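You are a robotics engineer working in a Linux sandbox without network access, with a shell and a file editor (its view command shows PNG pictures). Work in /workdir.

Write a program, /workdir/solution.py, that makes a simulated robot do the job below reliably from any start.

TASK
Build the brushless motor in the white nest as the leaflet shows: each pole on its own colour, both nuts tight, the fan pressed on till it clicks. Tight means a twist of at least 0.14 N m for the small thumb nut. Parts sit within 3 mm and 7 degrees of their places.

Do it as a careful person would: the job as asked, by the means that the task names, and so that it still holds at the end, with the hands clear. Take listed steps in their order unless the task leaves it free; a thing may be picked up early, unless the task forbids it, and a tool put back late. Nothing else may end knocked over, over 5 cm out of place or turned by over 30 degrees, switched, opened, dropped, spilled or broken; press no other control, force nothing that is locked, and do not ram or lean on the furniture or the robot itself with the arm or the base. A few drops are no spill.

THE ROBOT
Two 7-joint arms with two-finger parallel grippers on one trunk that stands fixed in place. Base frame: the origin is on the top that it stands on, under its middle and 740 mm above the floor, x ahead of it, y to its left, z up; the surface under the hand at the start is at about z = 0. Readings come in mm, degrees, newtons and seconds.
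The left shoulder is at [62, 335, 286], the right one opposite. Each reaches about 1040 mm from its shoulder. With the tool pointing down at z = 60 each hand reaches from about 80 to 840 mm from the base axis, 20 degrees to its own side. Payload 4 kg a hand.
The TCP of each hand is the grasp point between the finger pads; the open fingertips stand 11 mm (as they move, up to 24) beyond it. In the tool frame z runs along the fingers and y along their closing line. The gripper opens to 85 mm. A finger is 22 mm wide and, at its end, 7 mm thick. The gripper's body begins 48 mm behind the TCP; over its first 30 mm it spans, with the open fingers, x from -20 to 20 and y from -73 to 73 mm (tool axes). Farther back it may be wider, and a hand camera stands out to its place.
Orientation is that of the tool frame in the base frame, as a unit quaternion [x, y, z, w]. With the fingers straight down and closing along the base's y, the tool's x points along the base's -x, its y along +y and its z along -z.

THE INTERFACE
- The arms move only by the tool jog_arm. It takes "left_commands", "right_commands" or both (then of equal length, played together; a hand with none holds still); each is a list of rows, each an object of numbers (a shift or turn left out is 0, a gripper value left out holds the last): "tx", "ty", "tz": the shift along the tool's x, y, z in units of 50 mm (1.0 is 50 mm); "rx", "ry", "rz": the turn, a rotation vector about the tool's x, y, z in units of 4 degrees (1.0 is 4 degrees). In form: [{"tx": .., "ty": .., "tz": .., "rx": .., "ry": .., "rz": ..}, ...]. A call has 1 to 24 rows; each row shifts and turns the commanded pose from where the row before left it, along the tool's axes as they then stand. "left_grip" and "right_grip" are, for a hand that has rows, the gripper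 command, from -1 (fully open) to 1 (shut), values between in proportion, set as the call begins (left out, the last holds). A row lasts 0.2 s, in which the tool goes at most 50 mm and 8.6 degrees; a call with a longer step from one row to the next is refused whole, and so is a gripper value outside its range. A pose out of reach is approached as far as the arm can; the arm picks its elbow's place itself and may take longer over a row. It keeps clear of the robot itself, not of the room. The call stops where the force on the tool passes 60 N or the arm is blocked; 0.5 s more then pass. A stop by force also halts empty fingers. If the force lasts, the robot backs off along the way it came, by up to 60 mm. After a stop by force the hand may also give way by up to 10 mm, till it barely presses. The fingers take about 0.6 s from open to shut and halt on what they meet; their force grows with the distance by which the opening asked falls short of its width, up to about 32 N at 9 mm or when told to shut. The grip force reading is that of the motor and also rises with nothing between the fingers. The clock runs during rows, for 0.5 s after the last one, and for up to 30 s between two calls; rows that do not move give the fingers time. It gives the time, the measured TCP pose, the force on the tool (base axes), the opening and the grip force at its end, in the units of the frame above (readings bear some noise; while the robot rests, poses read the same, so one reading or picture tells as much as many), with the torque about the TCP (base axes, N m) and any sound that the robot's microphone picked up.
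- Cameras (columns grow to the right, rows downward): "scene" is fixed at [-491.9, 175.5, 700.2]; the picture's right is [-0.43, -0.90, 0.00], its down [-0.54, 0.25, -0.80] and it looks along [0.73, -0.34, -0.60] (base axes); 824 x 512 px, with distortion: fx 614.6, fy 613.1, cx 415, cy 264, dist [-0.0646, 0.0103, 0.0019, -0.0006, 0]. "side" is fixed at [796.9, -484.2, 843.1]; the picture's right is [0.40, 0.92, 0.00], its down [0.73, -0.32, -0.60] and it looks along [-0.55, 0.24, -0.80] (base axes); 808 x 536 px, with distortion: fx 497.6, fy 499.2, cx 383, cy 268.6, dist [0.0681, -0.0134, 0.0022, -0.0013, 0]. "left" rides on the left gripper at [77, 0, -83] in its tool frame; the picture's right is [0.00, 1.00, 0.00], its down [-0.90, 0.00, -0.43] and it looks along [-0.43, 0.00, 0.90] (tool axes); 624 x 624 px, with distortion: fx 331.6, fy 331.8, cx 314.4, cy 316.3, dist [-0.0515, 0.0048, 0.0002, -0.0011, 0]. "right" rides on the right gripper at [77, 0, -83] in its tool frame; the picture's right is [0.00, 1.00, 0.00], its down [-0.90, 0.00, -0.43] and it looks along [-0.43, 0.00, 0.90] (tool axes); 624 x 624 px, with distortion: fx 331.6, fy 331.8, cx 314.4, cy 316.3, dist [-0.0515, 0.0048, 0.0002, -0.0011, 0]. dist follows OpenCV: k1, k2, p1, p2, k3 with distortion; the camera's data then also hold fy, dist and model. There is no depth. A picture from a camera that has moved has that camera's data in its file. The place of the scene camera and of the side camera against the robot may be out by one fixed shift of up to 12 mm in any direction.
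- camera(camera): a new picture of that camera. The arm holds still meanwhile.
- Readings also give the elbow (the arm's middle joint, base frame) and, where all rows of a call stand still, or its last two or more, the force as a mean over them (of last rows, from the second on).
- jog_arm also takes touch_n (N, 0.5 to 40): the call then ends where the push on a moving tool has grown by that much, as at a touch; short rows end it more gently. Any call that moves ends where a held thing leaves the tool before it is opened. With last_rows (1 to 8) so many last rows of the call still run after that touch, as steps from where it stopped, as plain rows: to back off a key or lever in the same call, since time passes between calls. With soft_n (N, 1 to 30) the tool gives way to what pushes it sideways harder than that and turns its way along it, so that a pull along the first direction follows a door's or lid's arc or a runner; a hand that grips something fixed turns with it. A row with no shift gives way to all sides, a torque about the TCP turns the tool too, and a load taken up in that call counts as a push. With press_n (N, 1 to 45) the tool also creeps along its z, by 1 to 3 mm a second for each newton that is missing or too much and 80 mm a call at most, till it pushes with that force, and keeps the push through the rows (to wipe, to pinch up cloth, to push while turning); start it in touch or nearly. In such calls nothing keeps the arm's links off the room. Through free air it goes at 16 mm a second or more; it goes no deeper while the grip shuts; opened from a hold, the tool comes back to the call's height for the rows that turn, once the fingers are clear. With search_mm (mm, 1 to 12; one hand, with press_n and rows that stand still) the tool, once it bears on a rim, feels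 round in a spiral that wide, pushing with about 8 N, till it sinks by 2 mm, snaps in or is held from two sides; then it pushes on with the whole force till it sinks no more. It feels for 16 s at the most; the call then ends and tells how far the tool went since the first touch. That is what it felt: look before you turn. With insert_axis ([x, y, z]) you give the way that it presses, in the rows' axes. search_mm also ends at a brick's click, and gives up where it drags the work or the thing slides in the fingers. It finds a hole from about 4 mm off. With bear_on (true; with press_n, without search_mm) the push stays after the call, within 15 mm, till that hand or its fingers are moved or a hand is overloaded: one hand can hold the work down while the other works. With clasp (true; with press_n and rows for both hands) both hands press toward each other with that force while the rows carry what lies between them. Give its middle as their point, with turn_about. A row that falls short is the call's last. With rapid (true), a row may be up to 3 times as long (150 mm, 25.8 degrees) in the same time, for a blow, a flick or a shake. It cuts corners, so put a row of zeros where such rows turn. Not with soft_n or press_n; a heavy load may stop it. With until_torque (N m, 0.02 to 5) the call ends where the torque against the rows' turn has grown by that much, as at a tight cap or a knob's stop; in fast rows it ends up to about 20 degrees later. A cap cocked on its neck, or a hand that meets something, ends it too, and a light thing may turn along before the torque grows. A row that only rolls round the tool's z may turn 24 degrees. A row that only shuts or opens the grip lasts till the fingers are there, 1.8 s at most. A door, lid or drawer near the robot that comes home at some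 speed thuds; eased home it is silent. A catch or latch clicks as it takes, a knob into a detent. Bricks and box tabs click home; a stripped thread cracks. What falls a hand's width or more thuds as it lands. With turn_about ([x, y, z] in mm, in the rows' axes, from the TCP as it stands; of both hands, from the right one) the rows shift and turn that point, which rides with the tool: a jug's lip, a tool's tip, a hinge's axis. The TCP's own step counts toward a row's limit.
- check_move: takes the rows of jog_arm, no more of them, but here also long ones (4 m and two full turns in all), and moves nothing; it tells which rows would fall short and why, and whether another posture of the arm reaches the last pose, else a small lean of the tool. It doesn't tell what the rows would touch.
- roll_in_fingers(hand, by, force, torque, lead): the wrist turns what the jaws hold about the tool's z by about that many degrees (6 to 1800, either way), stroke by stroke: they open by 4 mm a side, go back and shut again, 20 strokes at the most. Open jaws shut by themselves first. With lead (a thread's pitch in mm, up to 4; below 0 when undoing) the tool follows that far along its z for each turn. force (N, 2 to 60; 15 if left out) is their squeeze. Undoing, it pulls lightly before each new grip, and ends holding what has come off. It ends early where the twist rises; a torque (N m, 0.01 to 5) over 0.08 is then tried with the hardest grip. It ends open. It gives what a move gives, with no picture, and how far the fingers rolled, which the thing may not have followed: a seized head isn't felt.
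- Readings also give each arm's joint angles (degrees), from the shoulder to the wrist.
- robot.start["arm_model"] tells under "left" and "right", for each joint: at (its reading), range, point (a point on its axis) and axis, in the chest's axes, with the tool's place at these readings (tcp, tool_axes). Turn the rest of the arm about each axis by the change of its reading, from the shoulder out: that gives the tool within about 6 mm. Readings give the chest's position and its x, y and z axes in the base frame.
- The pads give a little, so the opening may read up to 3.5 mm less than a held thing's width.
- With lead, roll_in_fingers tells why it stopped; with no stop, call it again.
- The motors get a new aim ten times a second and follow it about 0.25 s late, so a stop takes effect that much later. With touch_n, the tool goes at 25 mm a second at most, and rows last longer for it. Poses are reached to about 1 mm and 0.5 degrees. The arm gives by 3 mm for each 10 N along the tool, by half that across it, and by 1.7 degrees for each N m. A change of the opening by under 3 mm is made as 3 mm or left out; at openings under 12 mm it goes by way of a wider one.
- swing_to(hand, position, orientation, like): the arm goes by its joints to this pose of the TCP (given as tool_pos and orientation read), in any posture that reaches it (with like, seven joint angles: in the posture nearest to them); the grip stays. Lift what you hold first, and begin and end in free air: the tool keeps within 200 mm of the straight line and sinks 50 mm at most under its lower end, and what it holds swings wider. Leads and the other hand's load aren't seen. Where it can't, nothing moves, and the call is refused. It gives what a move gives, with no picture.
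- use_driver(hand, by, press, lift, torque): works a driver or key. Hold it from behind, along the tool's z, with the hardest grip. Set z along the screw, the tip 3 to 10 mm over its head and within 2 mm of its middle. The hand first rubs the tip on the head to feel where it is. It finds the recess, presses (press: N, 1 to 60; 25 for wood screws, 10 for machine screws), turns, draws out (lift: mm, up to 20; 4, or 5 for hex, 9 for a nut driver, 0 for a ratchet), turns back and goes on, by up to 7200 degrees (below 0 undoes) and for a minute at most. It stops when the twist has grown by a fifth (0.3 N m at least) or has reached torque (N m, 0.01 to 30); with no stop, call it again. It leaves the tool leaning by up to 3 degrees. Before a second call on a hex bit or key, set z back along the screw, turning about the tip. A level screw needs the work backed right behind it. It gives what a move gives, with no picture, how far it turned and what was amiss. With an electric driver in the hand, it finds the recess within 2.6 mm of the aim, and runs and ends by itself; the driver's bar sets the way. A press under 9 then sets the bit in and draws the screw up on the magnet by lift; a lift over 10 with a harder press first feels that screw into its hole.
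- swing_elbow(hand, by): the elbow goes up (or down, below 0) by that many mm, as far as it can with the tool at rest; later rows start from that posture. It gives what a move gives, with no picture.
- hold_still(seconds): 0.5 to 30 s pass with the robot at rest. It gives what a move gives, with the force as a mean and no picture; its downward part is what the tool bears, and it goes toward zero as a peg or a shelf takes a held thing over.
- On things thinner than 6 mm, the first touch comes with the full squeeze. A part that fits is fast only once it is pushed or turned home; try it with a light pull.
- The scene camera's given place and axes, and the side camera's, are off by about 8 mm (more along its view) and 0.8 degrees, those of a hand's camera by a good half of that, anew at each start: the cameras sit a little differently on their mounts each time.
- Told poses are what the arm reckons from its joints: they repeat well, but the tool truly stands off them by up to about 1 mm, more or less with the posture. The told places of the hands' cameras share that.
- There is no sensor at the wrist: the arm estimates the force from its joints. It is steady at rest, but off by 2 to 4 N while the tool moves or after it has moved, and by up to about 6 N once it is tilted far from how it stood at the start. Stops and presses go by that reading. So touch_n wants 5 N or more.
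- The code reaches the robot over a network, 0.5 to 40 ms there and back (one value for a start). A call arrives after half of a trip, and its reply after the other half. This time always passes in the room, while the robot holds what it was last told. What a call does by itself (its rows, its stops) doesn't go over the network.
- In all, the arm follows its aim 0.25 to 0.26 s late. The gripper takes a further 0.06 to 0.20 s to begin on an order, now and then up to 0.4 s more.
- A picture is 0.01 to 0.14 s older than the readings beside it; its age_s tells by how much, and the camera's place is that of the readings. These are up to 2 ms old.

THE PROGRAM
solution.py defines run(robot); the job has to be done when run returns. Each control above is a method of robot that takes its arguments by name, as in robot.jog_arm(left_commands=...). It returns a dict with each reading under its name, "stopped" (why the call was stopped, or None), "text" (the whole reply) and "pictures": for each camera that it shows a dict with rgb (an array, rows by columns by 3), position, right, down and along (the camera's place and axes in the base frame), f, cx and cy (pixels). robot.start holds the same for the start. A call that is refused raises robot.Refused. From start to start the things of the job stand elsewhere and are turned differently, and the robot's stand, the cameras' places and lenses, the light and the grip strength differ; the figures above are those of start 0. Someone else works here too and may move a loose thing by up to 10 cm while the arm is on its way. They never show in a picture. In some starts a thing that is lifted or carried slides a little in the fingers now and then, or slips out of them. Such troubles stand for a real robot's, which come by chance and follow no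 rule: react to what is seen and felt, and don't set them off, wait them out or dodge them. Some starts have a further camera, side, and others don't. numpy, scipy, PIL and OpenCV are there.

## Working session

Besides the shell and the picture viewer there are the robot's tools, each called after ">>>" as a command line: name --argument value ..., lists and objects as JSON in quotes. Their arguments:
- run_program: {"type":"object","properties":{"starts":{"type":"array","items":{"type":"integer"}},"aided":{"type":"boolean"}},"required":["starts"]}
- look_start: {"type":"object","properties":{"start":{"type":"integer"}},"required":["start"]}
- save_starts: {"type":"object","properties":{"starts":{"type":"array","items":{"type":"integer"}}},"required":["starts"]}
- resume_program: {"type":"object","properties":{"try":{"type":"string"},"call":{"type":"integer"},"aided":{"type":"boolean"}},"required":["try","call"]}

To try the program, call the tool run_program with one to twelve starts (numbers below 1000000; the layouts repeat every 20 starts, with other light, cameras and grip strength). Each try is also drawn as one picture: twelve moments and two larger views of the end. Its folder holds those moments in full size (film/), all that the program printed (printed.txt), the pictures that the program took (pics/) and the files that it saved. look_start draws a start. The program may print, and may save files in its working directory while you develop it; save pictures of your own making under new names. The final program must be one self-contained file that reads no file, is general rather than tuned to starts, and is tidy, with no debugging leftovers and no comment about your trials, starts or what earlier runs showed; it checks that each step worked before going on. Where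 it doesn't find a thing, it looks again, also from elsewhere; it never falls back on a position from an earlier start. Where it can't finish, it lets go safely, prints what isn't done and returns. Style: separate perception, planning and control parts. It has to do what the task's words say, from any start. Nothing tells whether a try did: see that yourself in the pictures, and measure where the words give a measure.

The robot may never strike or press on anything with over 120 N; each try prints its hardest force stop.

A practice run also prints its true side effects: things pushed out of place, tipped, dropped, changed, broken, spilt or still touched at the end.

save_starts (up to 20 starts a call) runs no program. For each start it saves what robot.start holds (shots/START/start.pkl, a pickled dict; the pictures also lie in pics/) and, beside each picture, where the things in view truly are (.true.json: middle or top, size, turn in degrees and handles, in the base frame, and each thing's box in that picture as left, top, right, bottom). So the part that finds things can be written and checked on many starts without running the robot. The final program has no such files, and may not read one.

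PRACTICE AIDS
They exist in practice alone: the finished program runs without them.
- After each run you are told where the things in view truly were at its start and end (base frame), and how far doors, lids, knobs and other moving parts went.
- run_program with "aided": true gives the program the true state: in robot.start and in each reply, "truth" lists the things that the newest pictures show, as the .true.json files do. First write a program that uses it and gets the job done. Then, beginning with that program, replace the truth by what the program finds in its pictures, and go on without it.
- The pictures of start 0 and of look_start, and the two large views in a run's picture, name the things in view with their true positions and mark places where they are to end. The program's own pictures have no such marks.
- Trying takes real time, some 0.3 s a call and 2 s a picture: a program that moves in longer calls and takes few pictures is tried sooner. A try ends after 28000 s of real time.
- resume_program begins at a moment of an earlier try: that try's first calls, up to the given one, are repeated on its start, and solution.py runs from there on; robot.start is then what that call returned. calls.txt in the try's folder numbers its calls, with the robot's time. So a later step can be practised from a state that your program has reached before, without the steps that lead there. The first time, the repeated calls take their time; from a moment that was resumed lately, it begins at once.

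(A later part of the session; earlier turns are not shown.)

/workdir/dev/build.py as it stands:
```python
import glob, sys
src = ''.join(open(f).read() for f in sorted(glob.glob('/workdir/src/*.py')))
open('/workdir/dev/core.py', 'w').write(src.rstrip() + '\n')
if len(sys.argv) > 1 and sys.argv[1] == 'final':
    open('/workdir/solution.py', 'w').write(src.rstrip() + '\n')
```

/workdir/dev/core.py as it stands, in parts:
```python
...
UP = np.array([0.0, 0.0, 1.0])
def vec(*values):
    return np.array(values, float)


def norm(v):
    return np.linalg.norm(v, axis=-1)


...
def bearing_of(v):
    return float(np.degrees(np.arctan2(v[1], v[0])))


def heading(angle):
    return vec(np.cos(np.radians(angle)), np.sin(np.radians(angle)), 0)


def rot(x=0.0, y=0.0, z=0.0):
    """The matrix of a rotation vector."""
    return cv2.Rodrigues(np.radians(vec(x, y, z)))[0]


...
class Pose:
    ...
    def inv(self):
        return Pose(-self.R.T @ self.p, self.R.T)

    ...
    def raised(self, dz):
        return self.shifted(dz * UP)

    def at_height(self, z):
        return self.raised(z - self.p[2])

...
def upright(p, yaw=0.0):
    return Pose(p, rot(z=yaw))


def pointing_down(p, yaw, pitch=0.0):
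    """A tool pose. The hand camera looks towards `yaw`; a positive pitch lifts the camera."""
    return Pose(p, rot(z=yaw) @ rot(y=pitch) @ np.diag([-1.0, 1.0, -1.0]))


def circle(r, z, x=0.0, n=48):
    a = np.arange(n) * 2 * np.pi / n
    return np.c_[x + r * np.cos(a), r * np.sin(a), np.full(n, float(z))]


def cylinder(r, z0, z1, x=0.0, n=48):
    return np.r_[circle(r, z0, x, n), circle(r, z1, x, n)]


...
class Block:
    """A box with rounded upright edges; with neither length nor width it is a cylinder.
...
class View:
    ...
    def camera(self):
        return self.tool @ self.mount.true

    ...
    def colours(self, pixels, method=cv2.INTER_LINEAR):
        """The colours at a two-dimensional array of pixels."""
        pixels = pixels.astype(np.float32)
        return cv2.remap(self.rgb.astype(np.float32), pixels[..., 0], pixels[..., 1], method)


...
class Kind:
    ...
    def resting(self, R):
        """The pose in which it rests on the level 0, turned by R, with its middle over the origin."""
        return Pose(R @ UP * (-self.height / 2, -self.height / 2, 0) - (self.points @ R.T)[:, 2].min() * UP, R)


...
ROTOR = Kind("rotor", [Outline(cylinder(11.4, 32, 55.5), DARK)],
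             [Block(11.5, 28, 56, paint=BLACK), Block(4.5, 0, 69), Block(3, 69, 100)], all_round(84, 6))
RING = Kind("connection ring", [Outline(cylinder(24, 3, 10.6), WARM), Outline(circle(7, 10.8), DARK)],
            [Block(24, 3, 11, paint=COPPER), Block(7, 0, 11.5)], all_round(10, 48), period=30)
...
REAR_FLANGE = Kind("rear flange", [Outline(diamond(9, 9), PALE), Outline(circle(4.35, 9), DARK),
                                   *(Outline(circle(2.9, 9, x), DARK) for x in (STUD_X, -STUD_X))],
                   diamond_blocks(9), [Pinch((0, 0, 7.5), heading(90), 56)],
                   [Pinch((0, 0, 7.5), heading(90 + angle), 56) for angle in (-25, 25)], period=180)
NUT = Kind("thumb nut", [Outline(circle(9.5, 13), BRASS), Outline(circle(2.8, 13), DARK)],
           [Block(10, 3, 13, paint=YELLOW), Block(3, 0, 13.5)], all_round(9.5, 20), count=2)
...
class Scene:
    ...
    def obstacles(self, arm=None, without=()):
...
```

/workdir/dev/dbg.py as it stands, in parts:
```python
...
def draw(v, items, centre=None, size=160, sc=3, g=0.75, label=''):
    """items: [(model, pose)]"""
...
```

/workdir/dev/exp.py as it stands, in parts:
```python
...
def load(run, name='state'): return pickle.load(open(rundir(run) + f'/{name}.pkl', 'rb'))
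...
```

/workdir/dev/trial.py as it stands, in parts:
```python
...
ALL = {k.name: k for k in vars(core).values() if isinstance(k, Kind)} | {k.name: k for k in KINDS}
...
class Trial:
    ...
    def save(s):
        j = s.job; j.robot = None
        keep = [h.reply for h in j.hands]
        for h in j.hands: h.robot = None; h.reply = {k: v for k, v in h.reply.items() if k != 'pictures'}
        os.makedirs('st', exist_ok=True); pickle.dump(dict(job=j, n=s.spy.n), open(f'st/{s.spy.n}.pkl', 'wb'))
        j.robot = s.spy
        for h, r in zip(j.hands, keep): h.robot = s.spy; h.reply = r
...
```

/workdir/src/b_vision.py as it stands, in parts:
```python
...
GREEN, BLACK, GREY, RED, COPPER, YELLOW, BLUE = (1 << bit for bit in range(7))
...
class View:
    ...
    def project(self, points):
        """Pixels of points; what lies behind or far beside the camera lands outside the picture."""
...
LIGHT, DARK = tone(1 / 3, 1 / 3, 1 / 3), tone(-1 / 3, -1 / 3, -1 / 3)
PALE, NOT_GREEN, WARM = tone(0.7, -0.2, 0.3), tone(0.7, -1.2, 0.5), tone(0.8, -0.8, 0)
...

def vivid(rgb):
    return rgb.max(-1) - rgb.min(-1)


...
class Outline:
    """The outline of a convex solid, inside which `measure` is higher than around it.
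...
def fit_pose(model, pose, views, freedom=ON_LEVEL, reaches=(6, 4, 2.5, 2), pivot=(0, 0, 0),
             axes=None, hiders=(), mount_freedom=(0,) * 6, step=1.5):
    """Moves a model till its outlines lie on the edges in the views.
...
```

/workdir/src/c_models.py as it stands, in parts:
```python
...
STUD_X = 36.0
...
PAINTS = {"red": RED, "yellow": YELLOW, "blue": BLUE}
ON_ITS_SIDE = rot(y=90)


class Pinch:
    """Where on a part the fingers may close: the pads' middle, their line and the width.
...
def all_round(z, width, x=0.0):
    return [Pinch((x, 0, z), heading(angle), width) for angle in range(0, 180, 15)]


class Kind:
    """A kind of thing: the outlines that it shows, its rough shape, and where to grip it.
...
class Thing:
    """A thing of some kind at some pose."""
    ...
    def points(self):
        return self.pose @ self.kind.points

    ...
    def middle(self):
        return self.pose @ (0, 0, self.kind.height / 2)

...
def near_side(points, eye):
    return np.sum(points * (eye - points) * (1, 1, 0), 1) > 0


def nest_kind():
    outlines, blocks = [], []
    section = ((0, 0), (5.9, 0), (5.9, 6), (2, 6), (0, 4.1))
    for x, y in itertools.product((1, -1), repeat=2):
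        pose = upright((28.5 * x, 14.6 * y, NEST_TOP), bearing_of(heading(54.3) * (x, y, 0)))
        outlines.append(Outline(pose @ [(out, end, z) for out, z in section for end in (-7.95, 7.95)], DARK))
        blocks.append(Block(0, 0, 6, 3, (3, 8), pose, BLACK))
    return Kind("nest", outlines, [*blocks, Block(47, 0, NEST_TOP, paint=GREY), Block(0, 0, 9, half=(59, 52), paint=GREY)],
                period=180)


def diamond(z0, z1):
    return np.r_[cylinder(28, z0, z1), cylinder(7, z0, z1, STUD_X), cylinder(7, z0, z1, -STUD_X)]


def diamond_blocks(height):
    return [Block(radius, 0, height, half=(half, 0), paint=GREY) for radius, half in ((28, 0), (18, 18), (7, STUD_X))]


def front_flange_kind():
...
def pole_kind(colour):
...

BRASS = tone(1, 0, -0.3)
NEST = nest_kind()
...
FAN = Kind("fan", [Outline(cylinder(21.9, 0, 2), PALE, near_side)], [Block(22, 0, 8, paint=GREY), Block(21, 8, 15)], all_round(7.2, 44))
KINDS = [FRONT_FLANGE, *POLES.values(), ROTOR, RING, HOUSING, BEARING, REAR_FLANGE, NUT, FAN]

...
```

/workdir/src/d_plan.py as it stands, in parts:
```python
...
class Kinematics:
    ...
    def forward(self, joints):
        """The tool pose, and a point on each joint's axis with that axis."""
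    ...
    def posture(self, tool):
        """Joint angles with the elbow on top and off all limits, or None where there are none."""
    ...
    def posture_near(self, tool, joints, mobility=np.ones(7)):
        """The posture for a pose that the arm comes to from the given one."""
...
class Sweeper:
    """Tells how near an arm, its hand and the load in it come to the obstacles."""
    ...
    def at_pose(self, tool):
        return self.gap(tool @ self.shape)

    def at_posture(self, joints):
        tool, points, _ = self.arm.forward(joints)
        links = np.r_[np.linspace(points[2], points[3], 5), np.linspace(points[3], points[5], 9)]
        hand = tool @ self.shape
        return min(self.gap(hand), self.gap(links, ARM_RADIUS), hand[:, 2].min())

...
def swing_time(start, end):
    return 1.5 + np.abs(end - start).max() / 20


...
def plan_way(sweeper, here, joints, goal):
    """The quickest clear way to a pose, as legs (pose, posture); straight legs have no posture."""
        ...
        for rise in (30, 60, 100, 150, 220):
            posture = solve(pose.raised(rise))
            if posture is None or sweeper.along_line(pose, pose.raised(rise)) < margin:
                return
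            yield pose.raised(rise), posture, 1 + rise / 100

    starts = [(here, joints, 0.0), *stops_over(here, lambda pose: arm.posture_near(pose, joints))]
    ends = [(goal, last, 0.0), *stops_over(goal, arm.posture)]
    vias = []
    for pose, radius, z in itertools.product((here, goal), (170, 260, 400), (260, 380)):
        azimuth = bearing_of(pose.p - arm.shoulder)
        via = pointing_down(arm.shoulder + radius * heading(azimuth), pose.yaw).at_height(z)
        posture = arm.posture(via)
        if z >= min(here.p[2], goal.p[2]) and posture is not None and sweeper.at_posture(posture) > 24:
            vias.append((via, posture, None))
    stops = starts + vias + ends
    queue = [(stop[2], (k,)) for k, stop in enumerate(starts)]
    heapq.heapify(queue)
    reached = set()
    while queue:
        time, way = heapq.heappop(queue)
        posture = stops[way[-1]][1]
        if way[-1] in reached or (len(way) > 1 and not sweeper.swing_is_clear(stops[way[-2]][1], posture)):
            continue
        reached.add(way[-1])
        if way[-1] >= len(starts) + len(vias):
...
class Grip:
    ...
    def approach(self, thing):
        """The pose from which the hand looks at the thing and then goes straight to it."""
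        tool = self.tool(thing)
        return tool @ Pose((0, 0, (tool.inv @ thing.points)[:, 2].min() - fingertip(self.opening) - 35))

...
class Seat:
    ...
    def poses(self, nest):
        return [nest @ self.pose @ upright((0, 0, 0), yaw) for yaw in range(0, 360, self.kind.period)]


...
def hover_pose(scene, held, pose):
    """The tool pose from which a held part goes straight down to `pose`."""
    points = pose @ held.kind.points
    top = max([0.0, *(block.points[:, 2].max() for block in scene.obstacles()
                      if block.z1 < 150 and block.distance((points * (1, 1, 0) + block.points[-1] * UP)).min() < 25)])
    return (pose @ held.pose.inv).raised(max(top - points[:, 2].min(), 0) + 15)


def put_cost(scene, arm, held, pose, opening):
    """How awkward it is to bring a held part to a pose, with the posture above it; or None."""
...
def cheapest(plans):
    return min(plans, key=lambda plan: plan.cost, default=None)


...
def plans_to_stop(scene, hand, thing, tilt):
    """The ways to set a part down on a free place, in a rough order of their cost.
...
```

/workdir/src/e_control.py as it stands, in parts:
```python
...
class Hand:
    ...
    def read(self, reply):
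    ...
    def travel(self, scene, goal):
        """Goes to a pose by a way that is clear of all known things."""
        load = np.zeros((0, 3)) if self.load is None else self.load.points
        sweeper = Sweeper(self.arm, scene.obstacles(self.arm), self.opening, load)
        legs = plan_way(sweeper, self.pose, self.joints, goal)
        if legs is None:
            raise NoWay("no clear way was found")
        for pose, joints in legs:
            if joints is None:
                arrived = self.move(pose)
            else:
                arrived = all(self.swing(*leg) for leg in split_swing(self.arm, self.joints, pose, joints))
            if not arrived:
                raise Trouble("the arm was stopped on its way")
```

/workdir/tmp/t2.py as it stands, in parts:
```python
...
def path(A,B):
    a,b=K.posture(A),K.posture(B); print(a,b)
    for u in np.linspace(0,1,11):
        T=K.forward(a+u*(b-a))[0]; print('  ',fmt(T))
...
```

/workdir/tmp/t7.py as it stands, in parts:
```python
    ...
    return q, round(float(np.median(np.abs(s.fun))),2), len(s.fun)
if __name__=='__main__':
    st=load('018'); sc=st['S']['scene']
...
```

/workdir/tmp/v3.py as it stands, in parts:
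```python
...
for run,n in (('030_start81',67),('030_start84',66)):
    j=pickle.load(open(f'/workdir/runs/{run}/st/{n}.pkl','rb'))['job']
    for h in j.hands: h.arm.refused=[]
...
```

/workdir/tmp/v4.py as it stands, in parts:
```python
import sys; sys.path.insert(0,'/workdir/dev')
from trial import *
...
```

View /workdir/tmp/a.png

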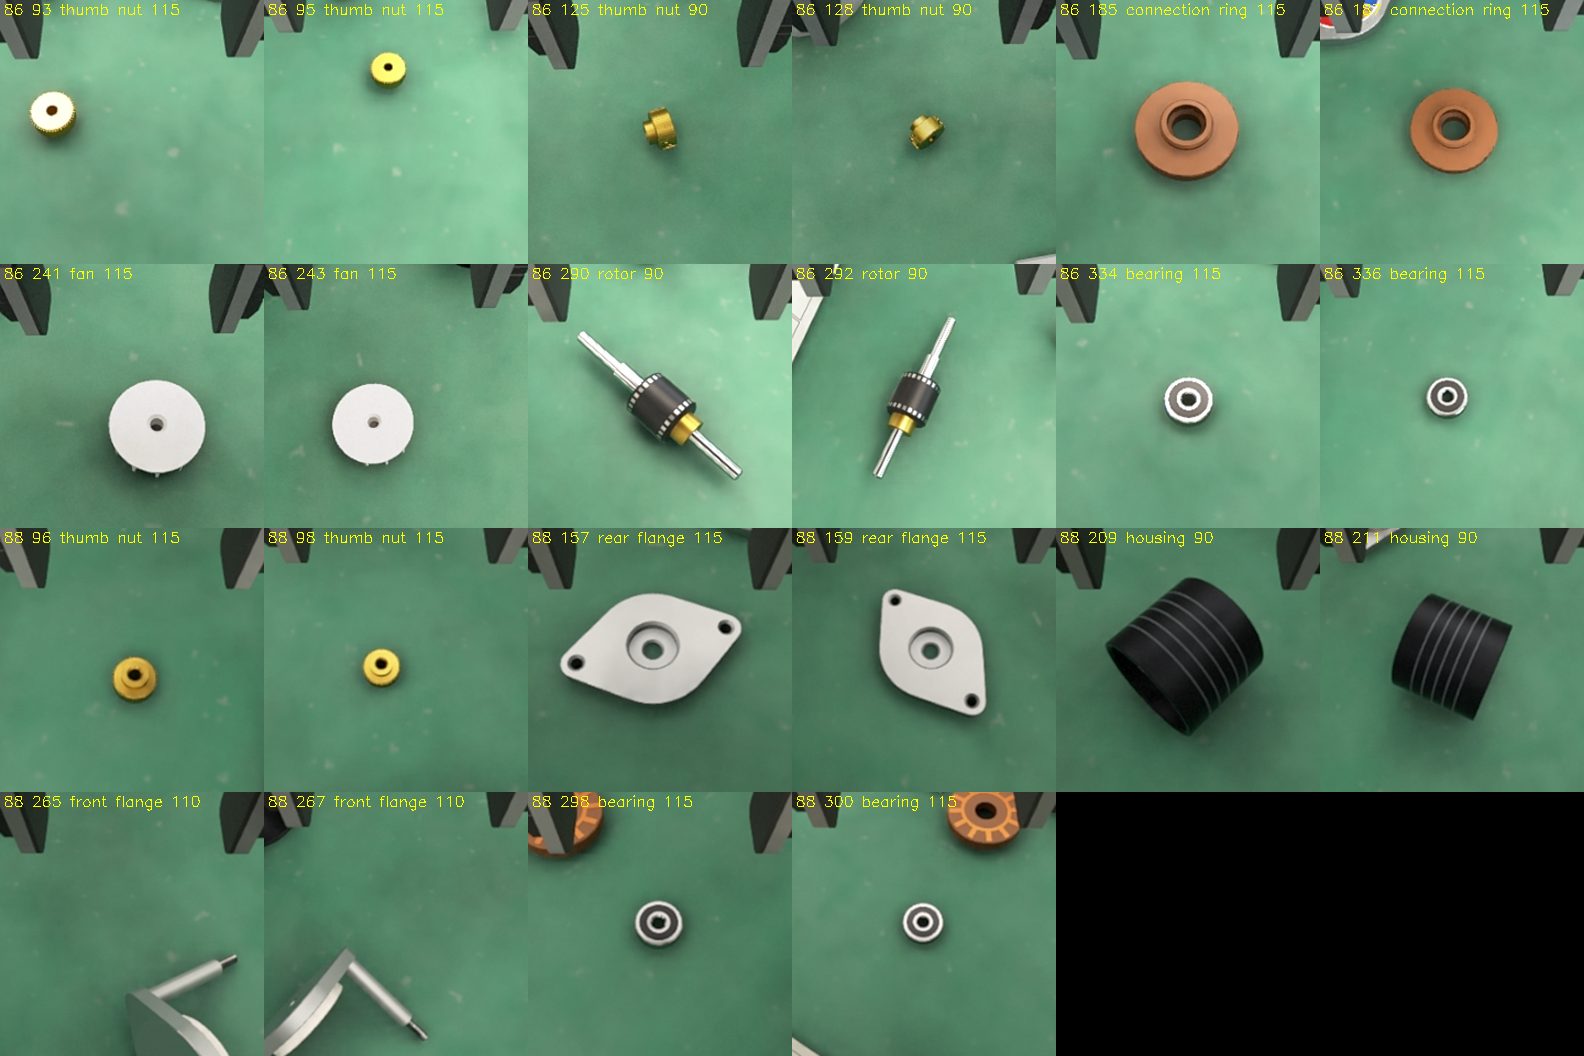

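```bash
cd /workdir && grep "^16[0-9] \|^17[0-3] " runs/031_start88/moves.txt | cut -c1-150; grep -n -A5 "159 fan" runs/031_start88/log.txt | cut -c1-150; echo; grep "^25[0-5] " runs/031_start86/moves.txt | cut -c1-150;  grep -A5 "243 housing" runs/031_start86/log.txt | cut -c1-150; echo;  grep "^29[89] \|^30[0-4] " runs/031_start86/moves.txt | cut -c1-150; echo; grep "^10[5-9] \|^12[0-4] \|^22[2-5] " runs/031_start88/moves.txt | cut -c1-150; ls runs/031_start8?/st
```

```text
160 swing l  at [329.1 654.8 263.6] F [-0.9  1.2 -0.9] w 60.0 t 345.8  
161 swing l  at [ 11.4 605.6 340.1] F [ 0.   0.9 -0.4] w 60.0 t 348.6  
162 jog_a r {'right_grip': -0.41} at [  11.  -605.5  339.7] F [-0.2 -0.4  0.2] w 60.5 t 349.5  
163 swing r  at [ 350.6 -603.1  313.8] F [-1.6 -1.1  2.7] w 60.5 t 353.3  
164 swing r  at [ 554.4 -211.2  241.7] F [-0.2 -0.3  0.6] w 60.5 t 356.5  
165 swing r  at [261.8 227.6 128.7] F [ 1.4 -1.   2.2] w 60.5 t 359.7  
166 jog_a r  at [262.2 227.4  68.5] F [-1.2 -2.4  2.5] w 60.5 t 360.6  
168 jog_a r  at [262.1 227.2  68.8] F [-1.5 -1.9  2. ] w 60.5 t 361.4  
169 jog_a r {'touch_n': 8} at [261.8 226.9  25.6] F [-0.4  0.1  3.2] w 60.5 t 363.6  
170 jog_a r  at [261.9 227.1  26.1] F [-0.5  0.1  3.1] w 60.5 t 364.4  
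171 jog_a r  at [262.1 227.1  23.4] F [-0.8  0.8  3.5] w 60.5 t 365.1  
172 jog_a r  at [262.  227.   22.5] F [-1.   0.5  3.8] w 60.5 t 365.8  
173 jog_a r {'right_grip': 0.29} at [261.9 227.4  23.3] F [-0.9  0.6  3.8] w 30.4 t 366.9  
29:--- 159 fan 115 False ('right', 0, array([170., 160.,   0.]))
30-    167 look fan: [-0.2 -0.3  0. ] 2deg s1.00 l111 truth-est [-0.1  0.1  0.4] dyaw 0 tilt 0
31-    173 width 30.4
32-TROUBLE the fingers did not close on the fan
33-RECOVER 173
34---- 176 housing 90 True ('left', -20, array([433., 514.,  28.]))

250 jog_a l  at [416.7 270.8  50.3] F [-1.7 -1.5  1.1] w 72.5 t 512.5  
251 jog_a l  at [416.7 270.8  48.9] F [-0.5 -0.8  0.4] w 72.5 t 513.2  
252 jog_a l {'left_grip': 0.01} at [416.8 270.8  48.9] F [-0.9 -1.5  0.8] w 55.7 t 514.4  
254 jog_a l  at [416.2 270.8  63.2] F [-0.1 -1.9 -0.2] w 55.7 t 515.1  
255 swing l  at [388.6 334.6 159.2] F [-0.8 -1.  -0.7] w 42.5 t 517.7 stopped (left hand): the held thing left the tool; the commanded pose is now the
--- 243 housing 90 True ('left', -20, array([482., 521.,  28.]))
    246 look housing: [-0.5 -0.  -0.2] 0deg s0.98 l380 truth-est [0.  0.4 0.4] dyaw 0 tilt 0
    252 width 55.7
    253 measure_load housing: [ 0.4 -0.   0.3] -0.1deg s0.99 l393
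  ! 255 swing l  at [388.6 334.6 159.2] F [-0.8 -1.  -0.7] w 42.5 t 517.7 stopped (left hand): the held thing left the tool; the commanded pose is now
TROUBLE the housing slipped out of the fingers

298 jog_a r  at [305.7 174.8  64.7] F [-0.3  0.3  0.2] w 25.7 t 602.8  
299 jog_a r  at [305.8 174.8  63.6] F [-0.6  0.9  0.5] w 25.7 t 603.5  
300 jog_a r  at [305.8 175.   61.6] F [-0.5  1.4  0.5] w 25.7 t 604.2  
301 jog_a r {'right_grip': 1.0} at [305.7 174.9  61.1] F [-0.6  1.8  0.6] w 9.1 t 605.1  
303 jog_a r  at [305.  175.1  75.4] F [-0.5  1.8 -2. ] w 9.1 t 606.0  
304 swing r  at [175.2  25.6 211. ] F [-0.7  1.9 -0.1] w 0.0 t 609.9 stopped (right hand): the held thing left the tool; the commanded pose is now the

105 jog_a l  at [437.8  62.2  28.1] F [-0.5  0.9  0.3] w 35.6 t 251.3  
106 jog_a l  at [438.1  62.3  27.1] F [-1.3  0.3  0. ] w 35.6 t 252.0  
107 jog_a l {'left_grip': 0.86} at [438.1  62.2  27.1] F [-1.2  0.2  0.1] w 19.6 t 253.2  
109 jog_a l  at [437.2  62.4  40.5] F [-0.6 -0.4 -1.5] w 19.6 t 253.9  
120 jog_a l  at [502.  267.   46.4] F [-0.8  0.8 -1.8] w 31.5 t 269.4  
121 jog_a l  at [502.  267.8 107.1] F [-1.1  2.5 -2.1] w 31.5 t 272.4  
122 swing l  at [327.8 602.2 255.1] F [ 0.7  1.  -1.9] w 31.5 t 275.4  
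123 swing l  at [ 11.2 605.4 340.1] F [ 1.2  1.5 -1.6] w 31.5 t 278.1  
124 jog_a r {'right_grip': -0.51} at [  11.  -605.5  339.7] F [-0.1 -0.5  0.2] w 64.4 t 279.5  
222 jog_a r  at [399.1 170.5 107.4] F [-2.  -0.2  1.4] w 22.3 t 458.3  
223 jog_a r {'right_grip': 1.0} at [399.2 170.5 107.4] F [-2.1 -0.2  1.5] w 6.0 t 459.4  
225 jog_a r  at [399.4 171.1 141.5] F [-1.5 -0.4 -0.1] w 6.0 t 460.4  
runs/031_start86/st:
208.pkl
255.pkl
304.pkl
371.pkl

runs/031_start88/st:
109.pkl
124.pkl
173.pkl
225.pkl
335.pkl
```

```bash
cd /workdir && cat > tmp/v5.py <<'EOF'
import sys; sys.path.insert(0,'/workdir/dev')
from trial import *
d=pickle.load(open(f'/workdir/runs/{sys.argv[1]}/shots.pkl','rb'))
V=[v for v in d['shots'] if getattr(v,'tag',None)=='survey']
ims=[np.ascontiguousarray(cv2.resize(v.rgb[::-1,::-1],(400,400),interpolation=cv2.INTER_AREA)) for v in V]
for im,v in zip(ims,V): cv2.putText(im,f'{v.n} {v.side}',(3,14),0,.5,(255,255,0),1)
save(ims[:16],4)
EOF
python3 tmp/v5.py 031_start86
```

```text
(no output)
```

View /workdir/tmp/a.png

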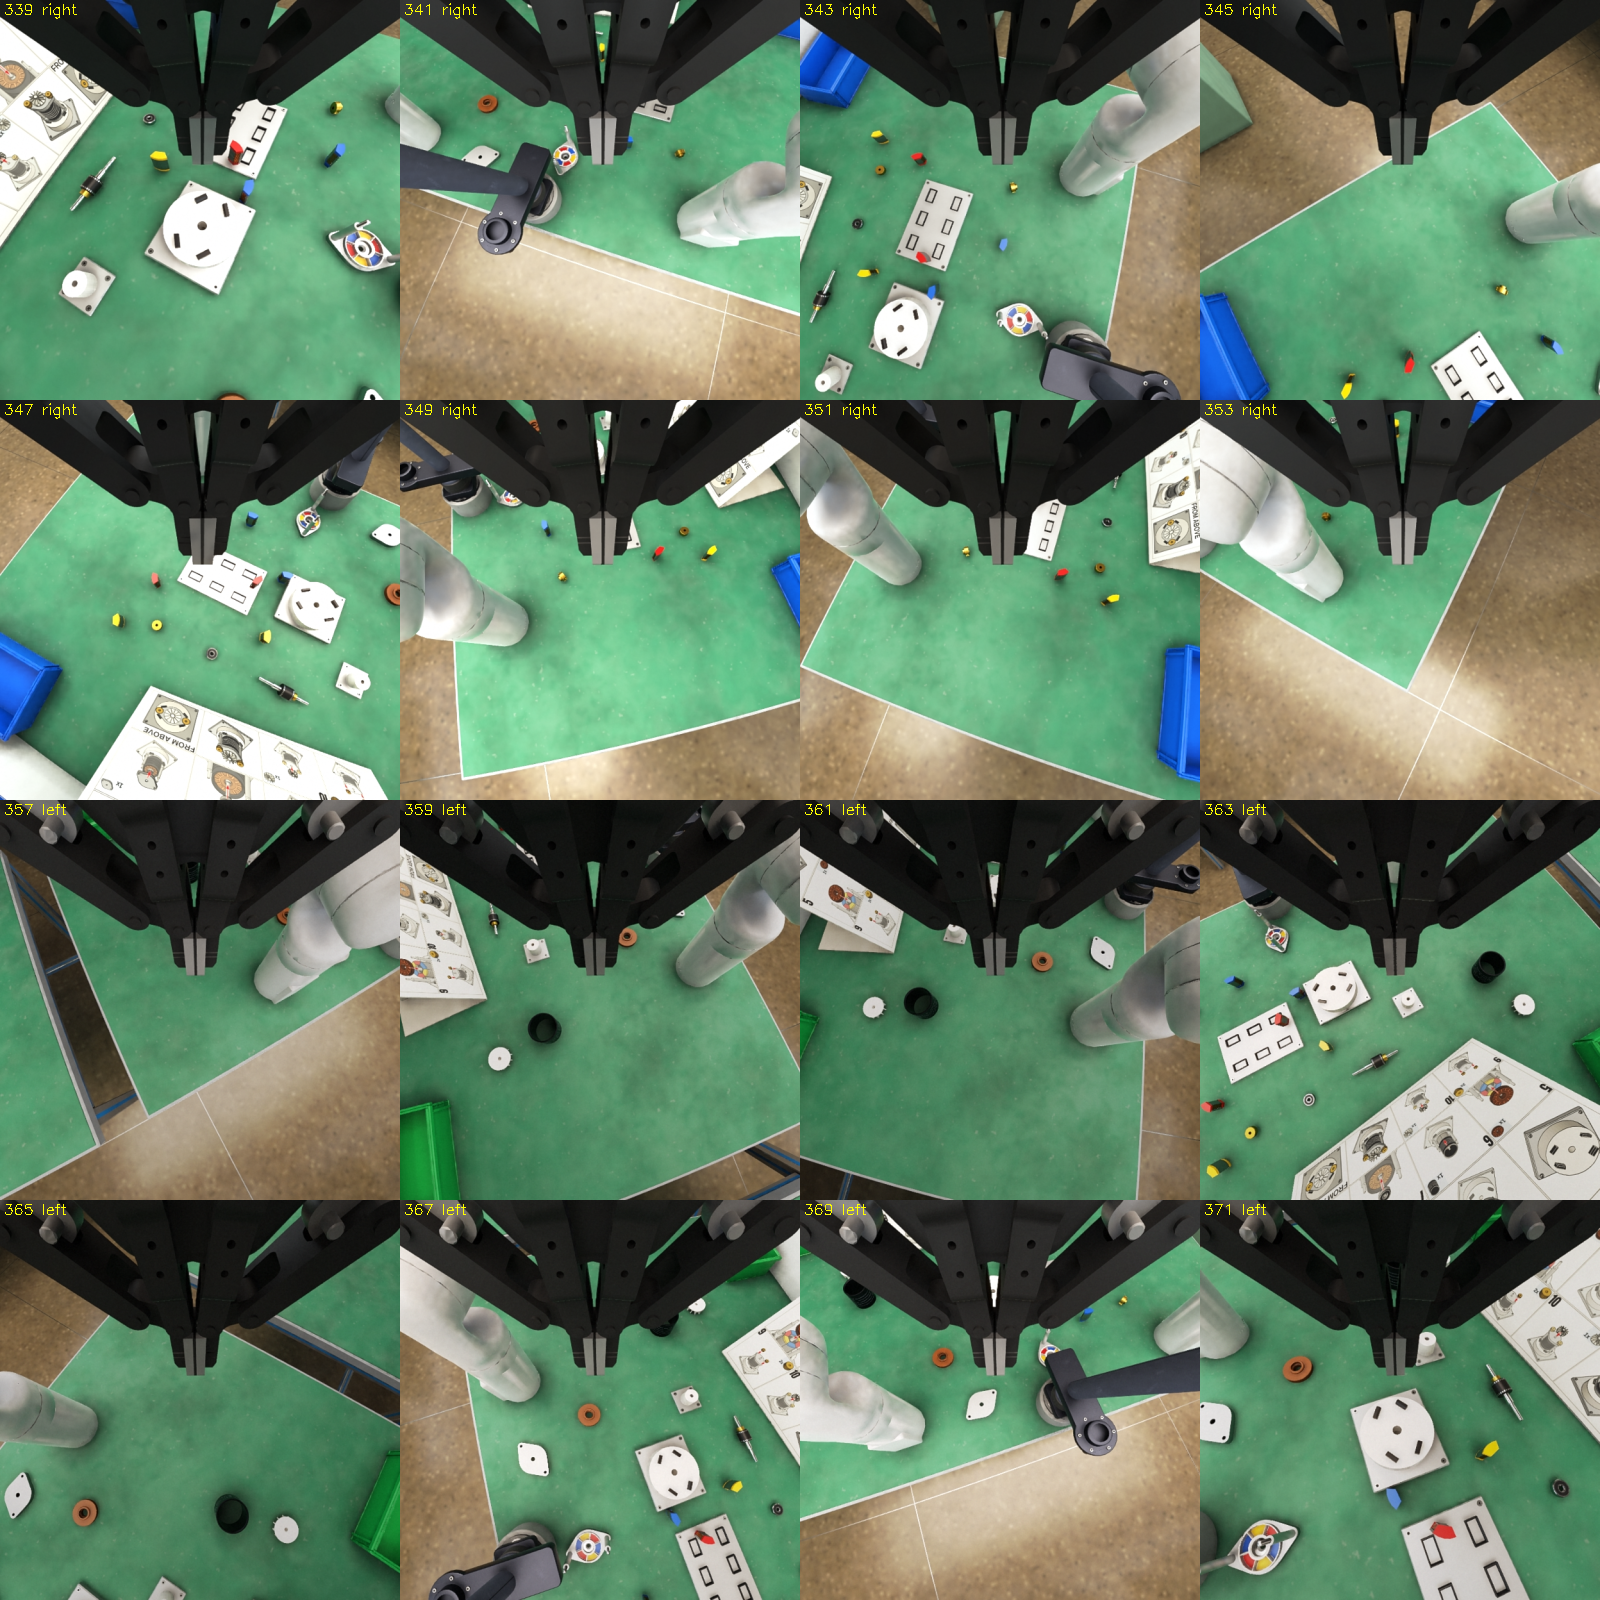

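```bash
cd /workdir && cat > tmp/v6.py <<'EOF'
import sys; sys.path.insert(0,'/workdir/dev')
from trial import *
def case(run,n,kind,tilt,side,pitch,place=None):
    j=pickle.load(open(f'/workdir/runs/{run}/st/{n}.pkl','rb'))['job']; sc=j.scene; h=j.hands[side=='right']
    out=[]
    if h.load is None:
        P=[p for t in sc.loose if t.kind is kind for p in itertools.islice(plans_to_stop(sc,h,t,tilt),3)]; p=cheapest(P)
        goal=p.grip.approach(p.thing); load=np.zeros((0,3))
    else:
        load=h.load.points; best=[]
        for R in [rot(*(t*h.load.pose.R[1])) for t in (tilt,-tilt)]:
          for yaw in range(0,360,30):
            pose=upright((*place,0),yaw)@kind.resting(R); e=put_cost(sc,h.arm,h.load,pose,h.opening+16)
            if e: best.append((e[0]+swing_time(h.joints,e[1])/1.5,pose))
        goal=hover_pose(sc,h.load,min(best,key=lambda b:b[0])[1])
    sw=Sweeper(h.arm,sc.obstacles(h.arm),h.opening,load)
    return h,sw,goal,sc
CASES=[('031_start86',208,REAR_FLANGE,115,'right',70),('031_start88',109,NUT,90,'left',-20,(470,-7)),('031_start88',124,RING,115,'right',70),('031_start88',225,ROTOR,90,'right',-20,(98,173))]
if __name__=='__main__':
  for c in CASES:
    h,sw,goal,sc=case(*c); q=h.arm.posture(goal)
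    print(c[:3],'here',h.pose.p.round(),h.joints.round(),round(sw.at_posture(h.joints),1),'goal',goal.p.round(),goal.R[:,2],q.round(),round(sw.at_pose(goal),1),round(sw.at_posture(q),1))
    print('   raised',[ (lambda q: None if q is None else round(sw.at_posture(q)))(h.arm.posture(goal.raised(r))) for r in (30,60,100,150,220)], [ (lambda q: None if q is None else round(sw.at_posture(q)))(h.arm.posture_near(h.pose.raised(r),h.joints)) for r in (30,60,100,150,220)])
    t=time.time(); legs=plan_way(sw,h.pose,h.joints,goal); print('   ',legs and [(l[0].p.round(),l[1] is not None) for l in legs],round(time.time()-t,1))
EOF
python3 tmp/v6.py
```

```text
('031_start86', 208, <core.Kind object at 0x7fa0c49b7950>) here [ 50. 160.  42.] [90. 43. -1. 97.  1. 40. 52.] 18.6 goal [90. 86. 42.] [-0.44  0.83 -0.34] [ 43.  72.   0. 140.  67. -81.  32.] 4.7 4.7
   raised [None, None, None, None, None] [39, 38, 38, 38, 38]
    None 0.7
('031_start88', 109, <core.Kind object at 0x7fa0c49f9130>) here [437.  62.  40.] [ 24.  47.  -1.  92. -20.  54. -42.] 14.2 goal [470.  13.  32.] [-0.   -0.94 -0.34] [  3.  67.   0. 109.  88. -70.  -5.] 23.9 14.9
   raised [28, None, 60, 60, 60] [43, 60, 60, 60, 60]
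    None 0.6
('031_start88', 124, <core.Kind object at 0x7fa0c495b8a0>) here [  11. -606.  340.] [-97. -12.   3. 111.   0.  70.  -0.] 60.0 goal [362. -93.  38.] [ 0.26  0.9  -0.34] [-11.  74.   0. 141.  74. -76.  36.] 19.0 19.0
   raised [None, None, None, None, None] [60, 60, 60, 60, 60]
    None 0.3Traceback (most recent call last):
  File "/workdir/tmp/v6.py", line 21, in <module>
    h,sw,goal,sc=case(*c); q=h.arm.posture(goal)
                 ~~~~^^^^
  File "/workdir/tmp/v6.py", line 15, in case
    goal=hover_pose(sc,h.load,min(best,key=lambda b:b[0])[1])
                              ~~~^^^^^^^^^^^^^^^^^^^^^^^^
ValueError: min() iterable argument is empty
```

```bash
cd /workdir && python3 - <<'EOF'
p='src/d_plan.py'; s=open(p).read()
old=s[s.index("    vias = []\n"):s.index("    stops = starts + vias + ends")]
new='''    vias = []
    for pose, radius, z in itertools.product((here, goal), (170, 260, 400), (260, 380)):
        via = pointing_down(arm.shoulder + radius * heading(bearing_of(pose.p - arm.shoulder)), pose.yaw).at_height(z)
        if z >= min(here.p[2], goal.p[2]):
            vias.append((via, arm.posture(via), None))
    for posture, lift in itertools.product((joints, last), (12, 25, 45)):
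        lifted = posture - vec(0, lift, 0, 0, 0, 0, 0)
        vias.append((arm.forward(lifted)[0], lifted, None))
    vias = [via for via in vias if via[1] is not None and sweeper.at_posture(via[1]) > 24]
'''
s=s.replace(old,new)
open(p,'w').write(s)
p='src/e_control.py'; s=open(p).read()
s=s.replace('''        if legs is None:
            raise NoWay''','''        if legs is None:
            self.arm.refused += [self.arm.posture(goal)] * (self.arm.posture(goal) is not None)
            raise NoWay''')
open(p,'w').write(s)
EOF
python3 dev/build.py; sed -i 's/for c in CASES:/for c in CASES[:3]:/' tmp/v6.py; python3 tmp/v6.py | grep -v raised | cut -c1-220
```

```text
('031_start86', 208, <core.Kind object at 0x7fbd296ab750>) here [ 50. 160.  42.] [90. 43. -1. 97.  1. 40. 52.] 18.6 goal [90. 86. 42.] [-0.44  0.83 -0.34] [ 43.  72.   0. 140.  67. -81.  32.] 4.7 4.7
    None 1.4
('031_start88', 109, <core.Kind object at 0x7fbd28e90b90>) here [437.  62.  40.] [ 24.  47.  -1.  92. -20.  54. -42.] 14.2 goal [470.  13.  32.] [-0.   -0.94 -0.34] [  3.  67.   0. 109.  88. -70.  -5.] 23.9 14.9
    [(array([474.,  46., 434.]), True), (array([524.,  10., 409.]), True), (array([470.,  13.,  32.]), True)] 0.8
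('031_start88', 124, <core.Kind object at 0x7fbd29653790>) here [  11. -606.  340.] [-97. -12.   3. 111.   0.  70.  -0.] 60.0 goal [362. -93.  38.] [ 0.26  0.9  -0.34] [-11.  74.   0. 141.  74. -76.  36.] 19.0 19.0
    [(array([ 442., -109.,  167.]), True), (array([362., -93.,  38.]), True)] 0.4
```

```bash
cd /workdir && python3 - <<'EOF'
p='src/c_models.py'; s=open(p).read()
s=s.replace("ON_ITS_SIDE = rot(y=90)\n","ON_ITS_SIDE, UPSIDE_DOWN = rot(y=90), rot(x=180)\n")
s=s.replace('''def nest_kind():''','''def seen_from(low, high):
    """Picks the points from which the eye is so many degrees above the part's level."""
    def where(points, eye):
        elevation = np.degrees(np.arcsin((eye[2] - points[:, 2]) / norm(eye - points)))
        return (low <= elevation) & (elevation <= high)
    return where


ABOVE, BESIDE, BELOW = seen_from(30, 90), seen_from(-45, 40), seen_from(-90, -30)


def nest_kind():''')
a=s.index("BRASS = tone"); b=s.index("KINDS = [")
s=s[:a]+'''def rotor_kind():
    magnet, sleeve, collar = cylinder(11.4, 32, 55.5), cylinder(7, 24, 30), cylinder(4.5, 57, 72)
    outlines = [Outline(magnet, DARK), Outline(sleeve, brassy, BESIDE, [magnet]), Outline(collar, PALE, BESIDE, [magnet]),
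                Outline(cylinder(3, 0, 24), PALE, BESIDE, [sleeve]), Outline(cylinder(3, 72, 100), PALE, BESIDE, [collar])]
    blocks = [Block(11.5, 30, 57, paint=BLACK), Block(7, 22, 30), Block(4.5, 57, 72), Block(3, 0, 22), Block(3, 72, 100)]
    return Kind("rotor", outlines, blocks, all_round(84, 6), lying=[ON_ITS_SIDE])


def rear_flange_kind():
    outlines = [Outline(diamond(9, 9), PALE, ABOVE), Outline(diamond(0, 0), PALE, BELOW),
                Outline(circle(4.35, 9), DARK, ABOVE), Outline(circle(4.35, 4.5), DARK, BELOW), Outline(circle(11.2, 0), DARK, BELOW)]
    outlines += [Outline(circle(2.9, z, x), DARK, where) for x in (STUD_X, -STUD_X) for z, where in ((9, ABOVE), (0, BELOW))]
    return Kind("rear flange", outlines, diamond_blocks(9), [Pinch((0, 0, 7.5), heading(90), 56)],
                [Pinch((0, 0, 4.5), heading(90 + angle), 56) for angle in (-25, 25)], period=180, lying=[UPSIDE_DOWN])


def nut_kind():
    head, boss = cylinder(9.8, 4, 13), cylinder(5.7, 0, 4)
    outlines = [Outline(head, brassy, behind=[boss]), Outline(boss, brassy, behind=[head]),
                Outline(circle(2.8, 13), DARK, ABOVE), Outline(circle(2.8, 0), DARK, BELOW)]
    return Kind("thumb nut", outlines, [Block(10, 4, 13, paint=YELLOW), Block(5.7, 0, 4, paint=YELLOW)], all_round(9.5, 20),
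                count=2, lying=[ON_ITS_SIDE, UPSIDE_DOWN])


NEST = nest_kind()
FRONT_FLANGE = front_flange_kind()
POLES = {colour: pole_kind(colour) for colour in PAINTS}
ROTOR, REAR_FLANGE, NUT = rotor_kind(), rear_flange_kind(), nut_kind()
RING = Kind("connection ring", [Outline(cylinder(24, 3, 10.6), WARM), Outline(circle(7, 10.8), DARK, ABOVE), Outline(circle(14, 10.8), DARK, ABOVE),
                                Outline(circle(8.5, 0), DARK, BELOW), Outline(circle(11, 0), LIGHT, BELOW)],
            [Block(24, 3, 11, paint=COPPER), Block(7, 0, 11.5)], all_round(10, 48), period=30, lying=[UPSIDE_DOWN])
HOUSING = Kind("housing", [Outline(cylinder(28, 0, 47.6), DARK)], [Block(28, 0, 48, paint=BLACK)], all_round(36, 56),
               all_round(24, 56), lying=[ON_ITS_SIDE])
BEARING = Kind("bearing", [Outline(circle(9.2, 7), DARK), Outline(circle(5.4, 7), LIGHT)],
               [Block(11, 0, 7, paint=GREY | BLACK)], all_round(7.2, 22))
FAN = Kind("fan", [Outline(cylinder(21.9, 0, 2), PALE, lambda *seen: near_side(*seen) | BELOW(*seen)),
                   Outline(circle(3, 15), DARK, ABOVE), Outline(circle(4, 0), DARK, BELOW)],
           [Block(22, 0, 8, paint=GREY), Block(21, 8, 15)], all_round(7.2, 44), lying=[UPSIDE_DOWN])
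'''+s[b:]
open(p,'w').write(s)
p='src/b_vision.py'; s=open(p).read()
s=s.replace('''def vivid(rgb):''','''def brassy(rgb):
    return 200 * (rgb[..., 0] - rgb[..., 2]) / (np.abs(rgb[..., 0] + rgb[..., 2]) + 20)


def vivid(rgb):''')
open(p,'w').write(s)
EOF
python3 dev/build.py
cat > tmp/v7.py <<'EOF'
import sys; sys.path.insert(0,'/workdir/dev')
from trial import *
L=lambda run:{v.n:v for v in pickle.load(open(f'/workdir/runs/{run}/shots.pkl','rb'))['shots']}
A,B=L('031_start86'),L('031_start88')
def pix(v,u,z):
    c=v.camera; d=cv2.undistortPoints(np.array([[u]],float),v.lens,v.dist)[0,0]; d=c.R@[*d,1]; return c.p+d*(z-c.p[2])/d[2]
def start(S,n,kind,k,disp,yaw=0):
    v=S[n]; tag=v.tag; c=Thing(ALL[tag[0]],tag[2]).middle; u0=np.round(v.project(c)-120)
    u=u0+240-np.array(disp)/1.1
    st=kind.stances[k]; z=Thing(kind,st).middle[2]
    return upright(pix(v,u,z)*(1,1,0),yaw)@st
CASES={'nut':(A,(93,95),NUT,0,(52,116)),'nutly':(A,(125,128),NUT,1,(132,129)),'nutfl':(B,(96,98),NUT,2,(134,151)),'ring':(A,(185,187),RING,1,(130,130)),'fan':(A,(241,243),FAN,1,(157,166)),
 'rotor':(A,(290,292),ROTOR,1,(133,143)),'rear':(B,(157,159),REAR_FLANGE,1,(123,122)),'hous':(B,(209,211),HOUSING,1,(129,128))}
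POSES={}
ims=[]
for name,(S,ns,kind,k,disp) in CASES.items():
    V=[S[n] for n in ns]
    fits=[fit_pose(kind.model,start(S,ns[0],kind,k,disp,yaw),V,(6,6,0.3,0,0,15),(10,6,4,2.5,2),(0,0,kind.height/2)) for yaw in (range(0,360,15) if k==1 and name not in('ring','fan') else [0])]
    f=max(fits,key=lambda f:f.score); POSES[name]=f.pose
    t=Thing(kind,f.pose); r=norm(t.points-t.middle).max(); size=int(r*4.6+14)
    print(name,round(f.score,2),t.middle.round(1))
    if name in sys.argv[1:] or len(sys.argv)==1: ims.append(draw(V[0],[(kind.model,f.pose)],centre=t.middle,size=size,sc=400/size,label=name))
pickle.dump(POSES,open('/workdir/tmp/poses.pkl','wb'))
save(ims,4)
EOF
python3 tmp/v7.py
```

```text
nut 0.55 [ 477.  -209.3    6.7]
nutly 0.67 [ 189.2 -258.7    9.9]
nutfl 0.68 [176.2  23.9   6.7]
ring 0.57 [184.3 210.    6.1]
fan 0.79 [520.1 387.2   7.7]
rotor 0.4 [473.8  62.1  11.2]
rear 0.66 [586.9 343.3   5.1]
hous 0.96 [409.2 517.5  27.5]
```

View /workdir/tmp/a.png

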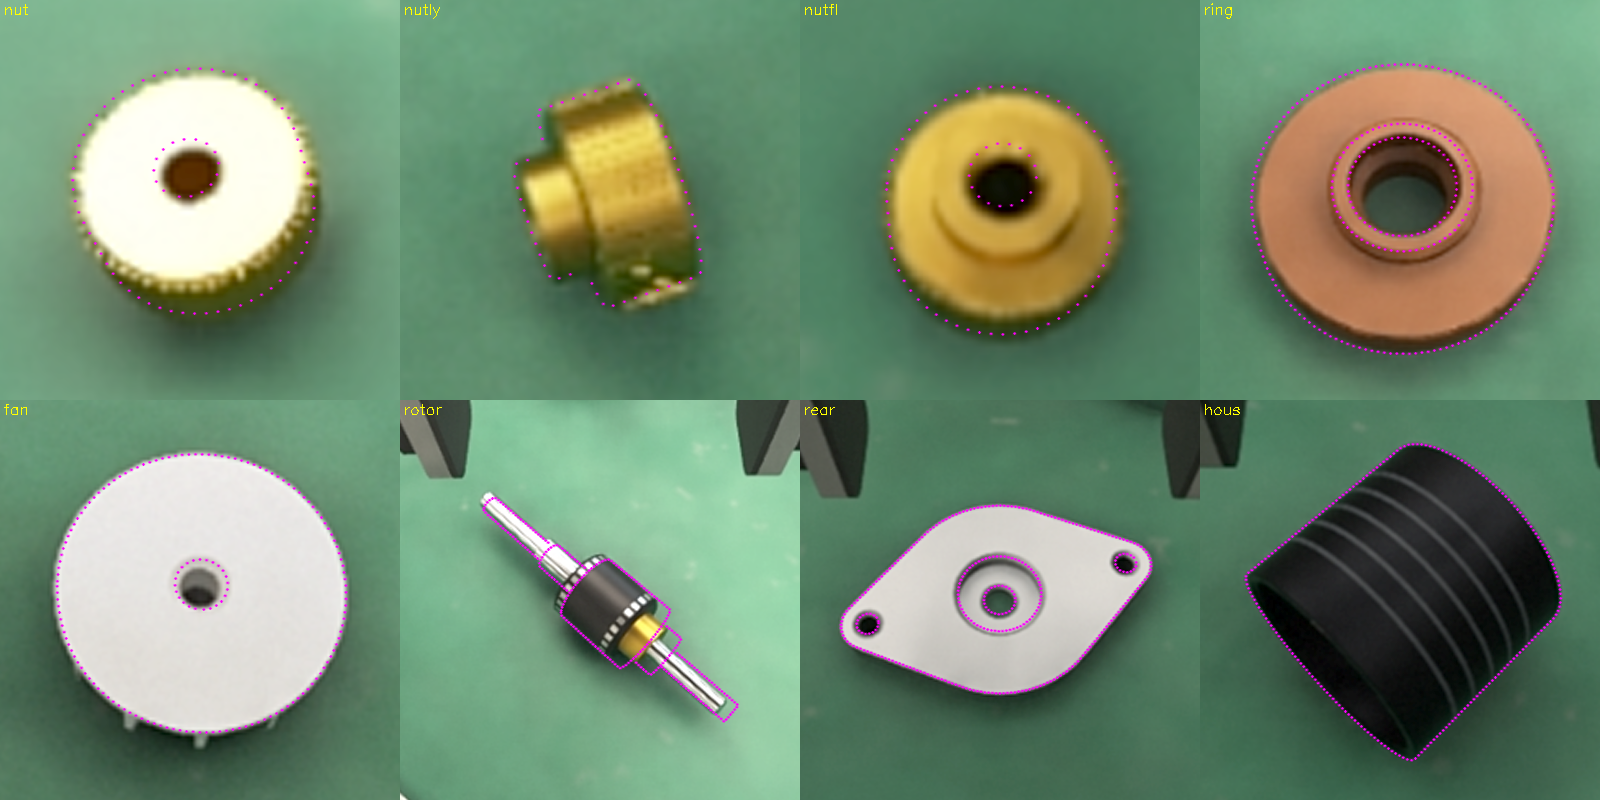

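```bash
cd /workdir && cat > tmp/v8.py <<'EOF'
import sys; sys.path.insert(0,'/workdir/dev')
from trial import *
L=lambda run:{v.n:v for v in pickle.load(open(f'/workdir/runs/{run}/shots.pkl','rb'))['shots']}
A=L('031_start86'); P=pickle.load(open('/workdir/tmp/poses.pkl','rb'))['rotor']
ims=[]
ax=P.R[:,2]; side=np.cross(UP,ax)
for n in (290,292):
    v=A[n]; s,t=np.meshgrid(np.arange(-10,115,1/12),np.arange(-15,15,1/12))
    pts=P.p+s[...,None]*ax+t[...,None]*side; pts[...,2]=11.5
    im=np.clip(v.colours(v.project(pts),cv2.INTER_CUBIC),0,255).astype(np.uint8)
    for k in range(-10,115,5):
        cv2.line(im,((k+10)*12,0),((k+10)*12,14),(255,0,0),1); cv2.putText(im,str(k),((k+10)*12-8,28),0,.45,(255,0,0),1)
    ims.append(im); print(P.inv@v.camera.p)
save(ims,1)
for v in A.values():
    for t in v.truth or []:
        if 'rotor' in t['name'] and t['tilt']>10: print(v.n,t); break
EOF
python3 tmp/v8.py | head -4
```

```text
[-153.63   46.54    6.85]
[-188.37  -29.22  -10.19]
```

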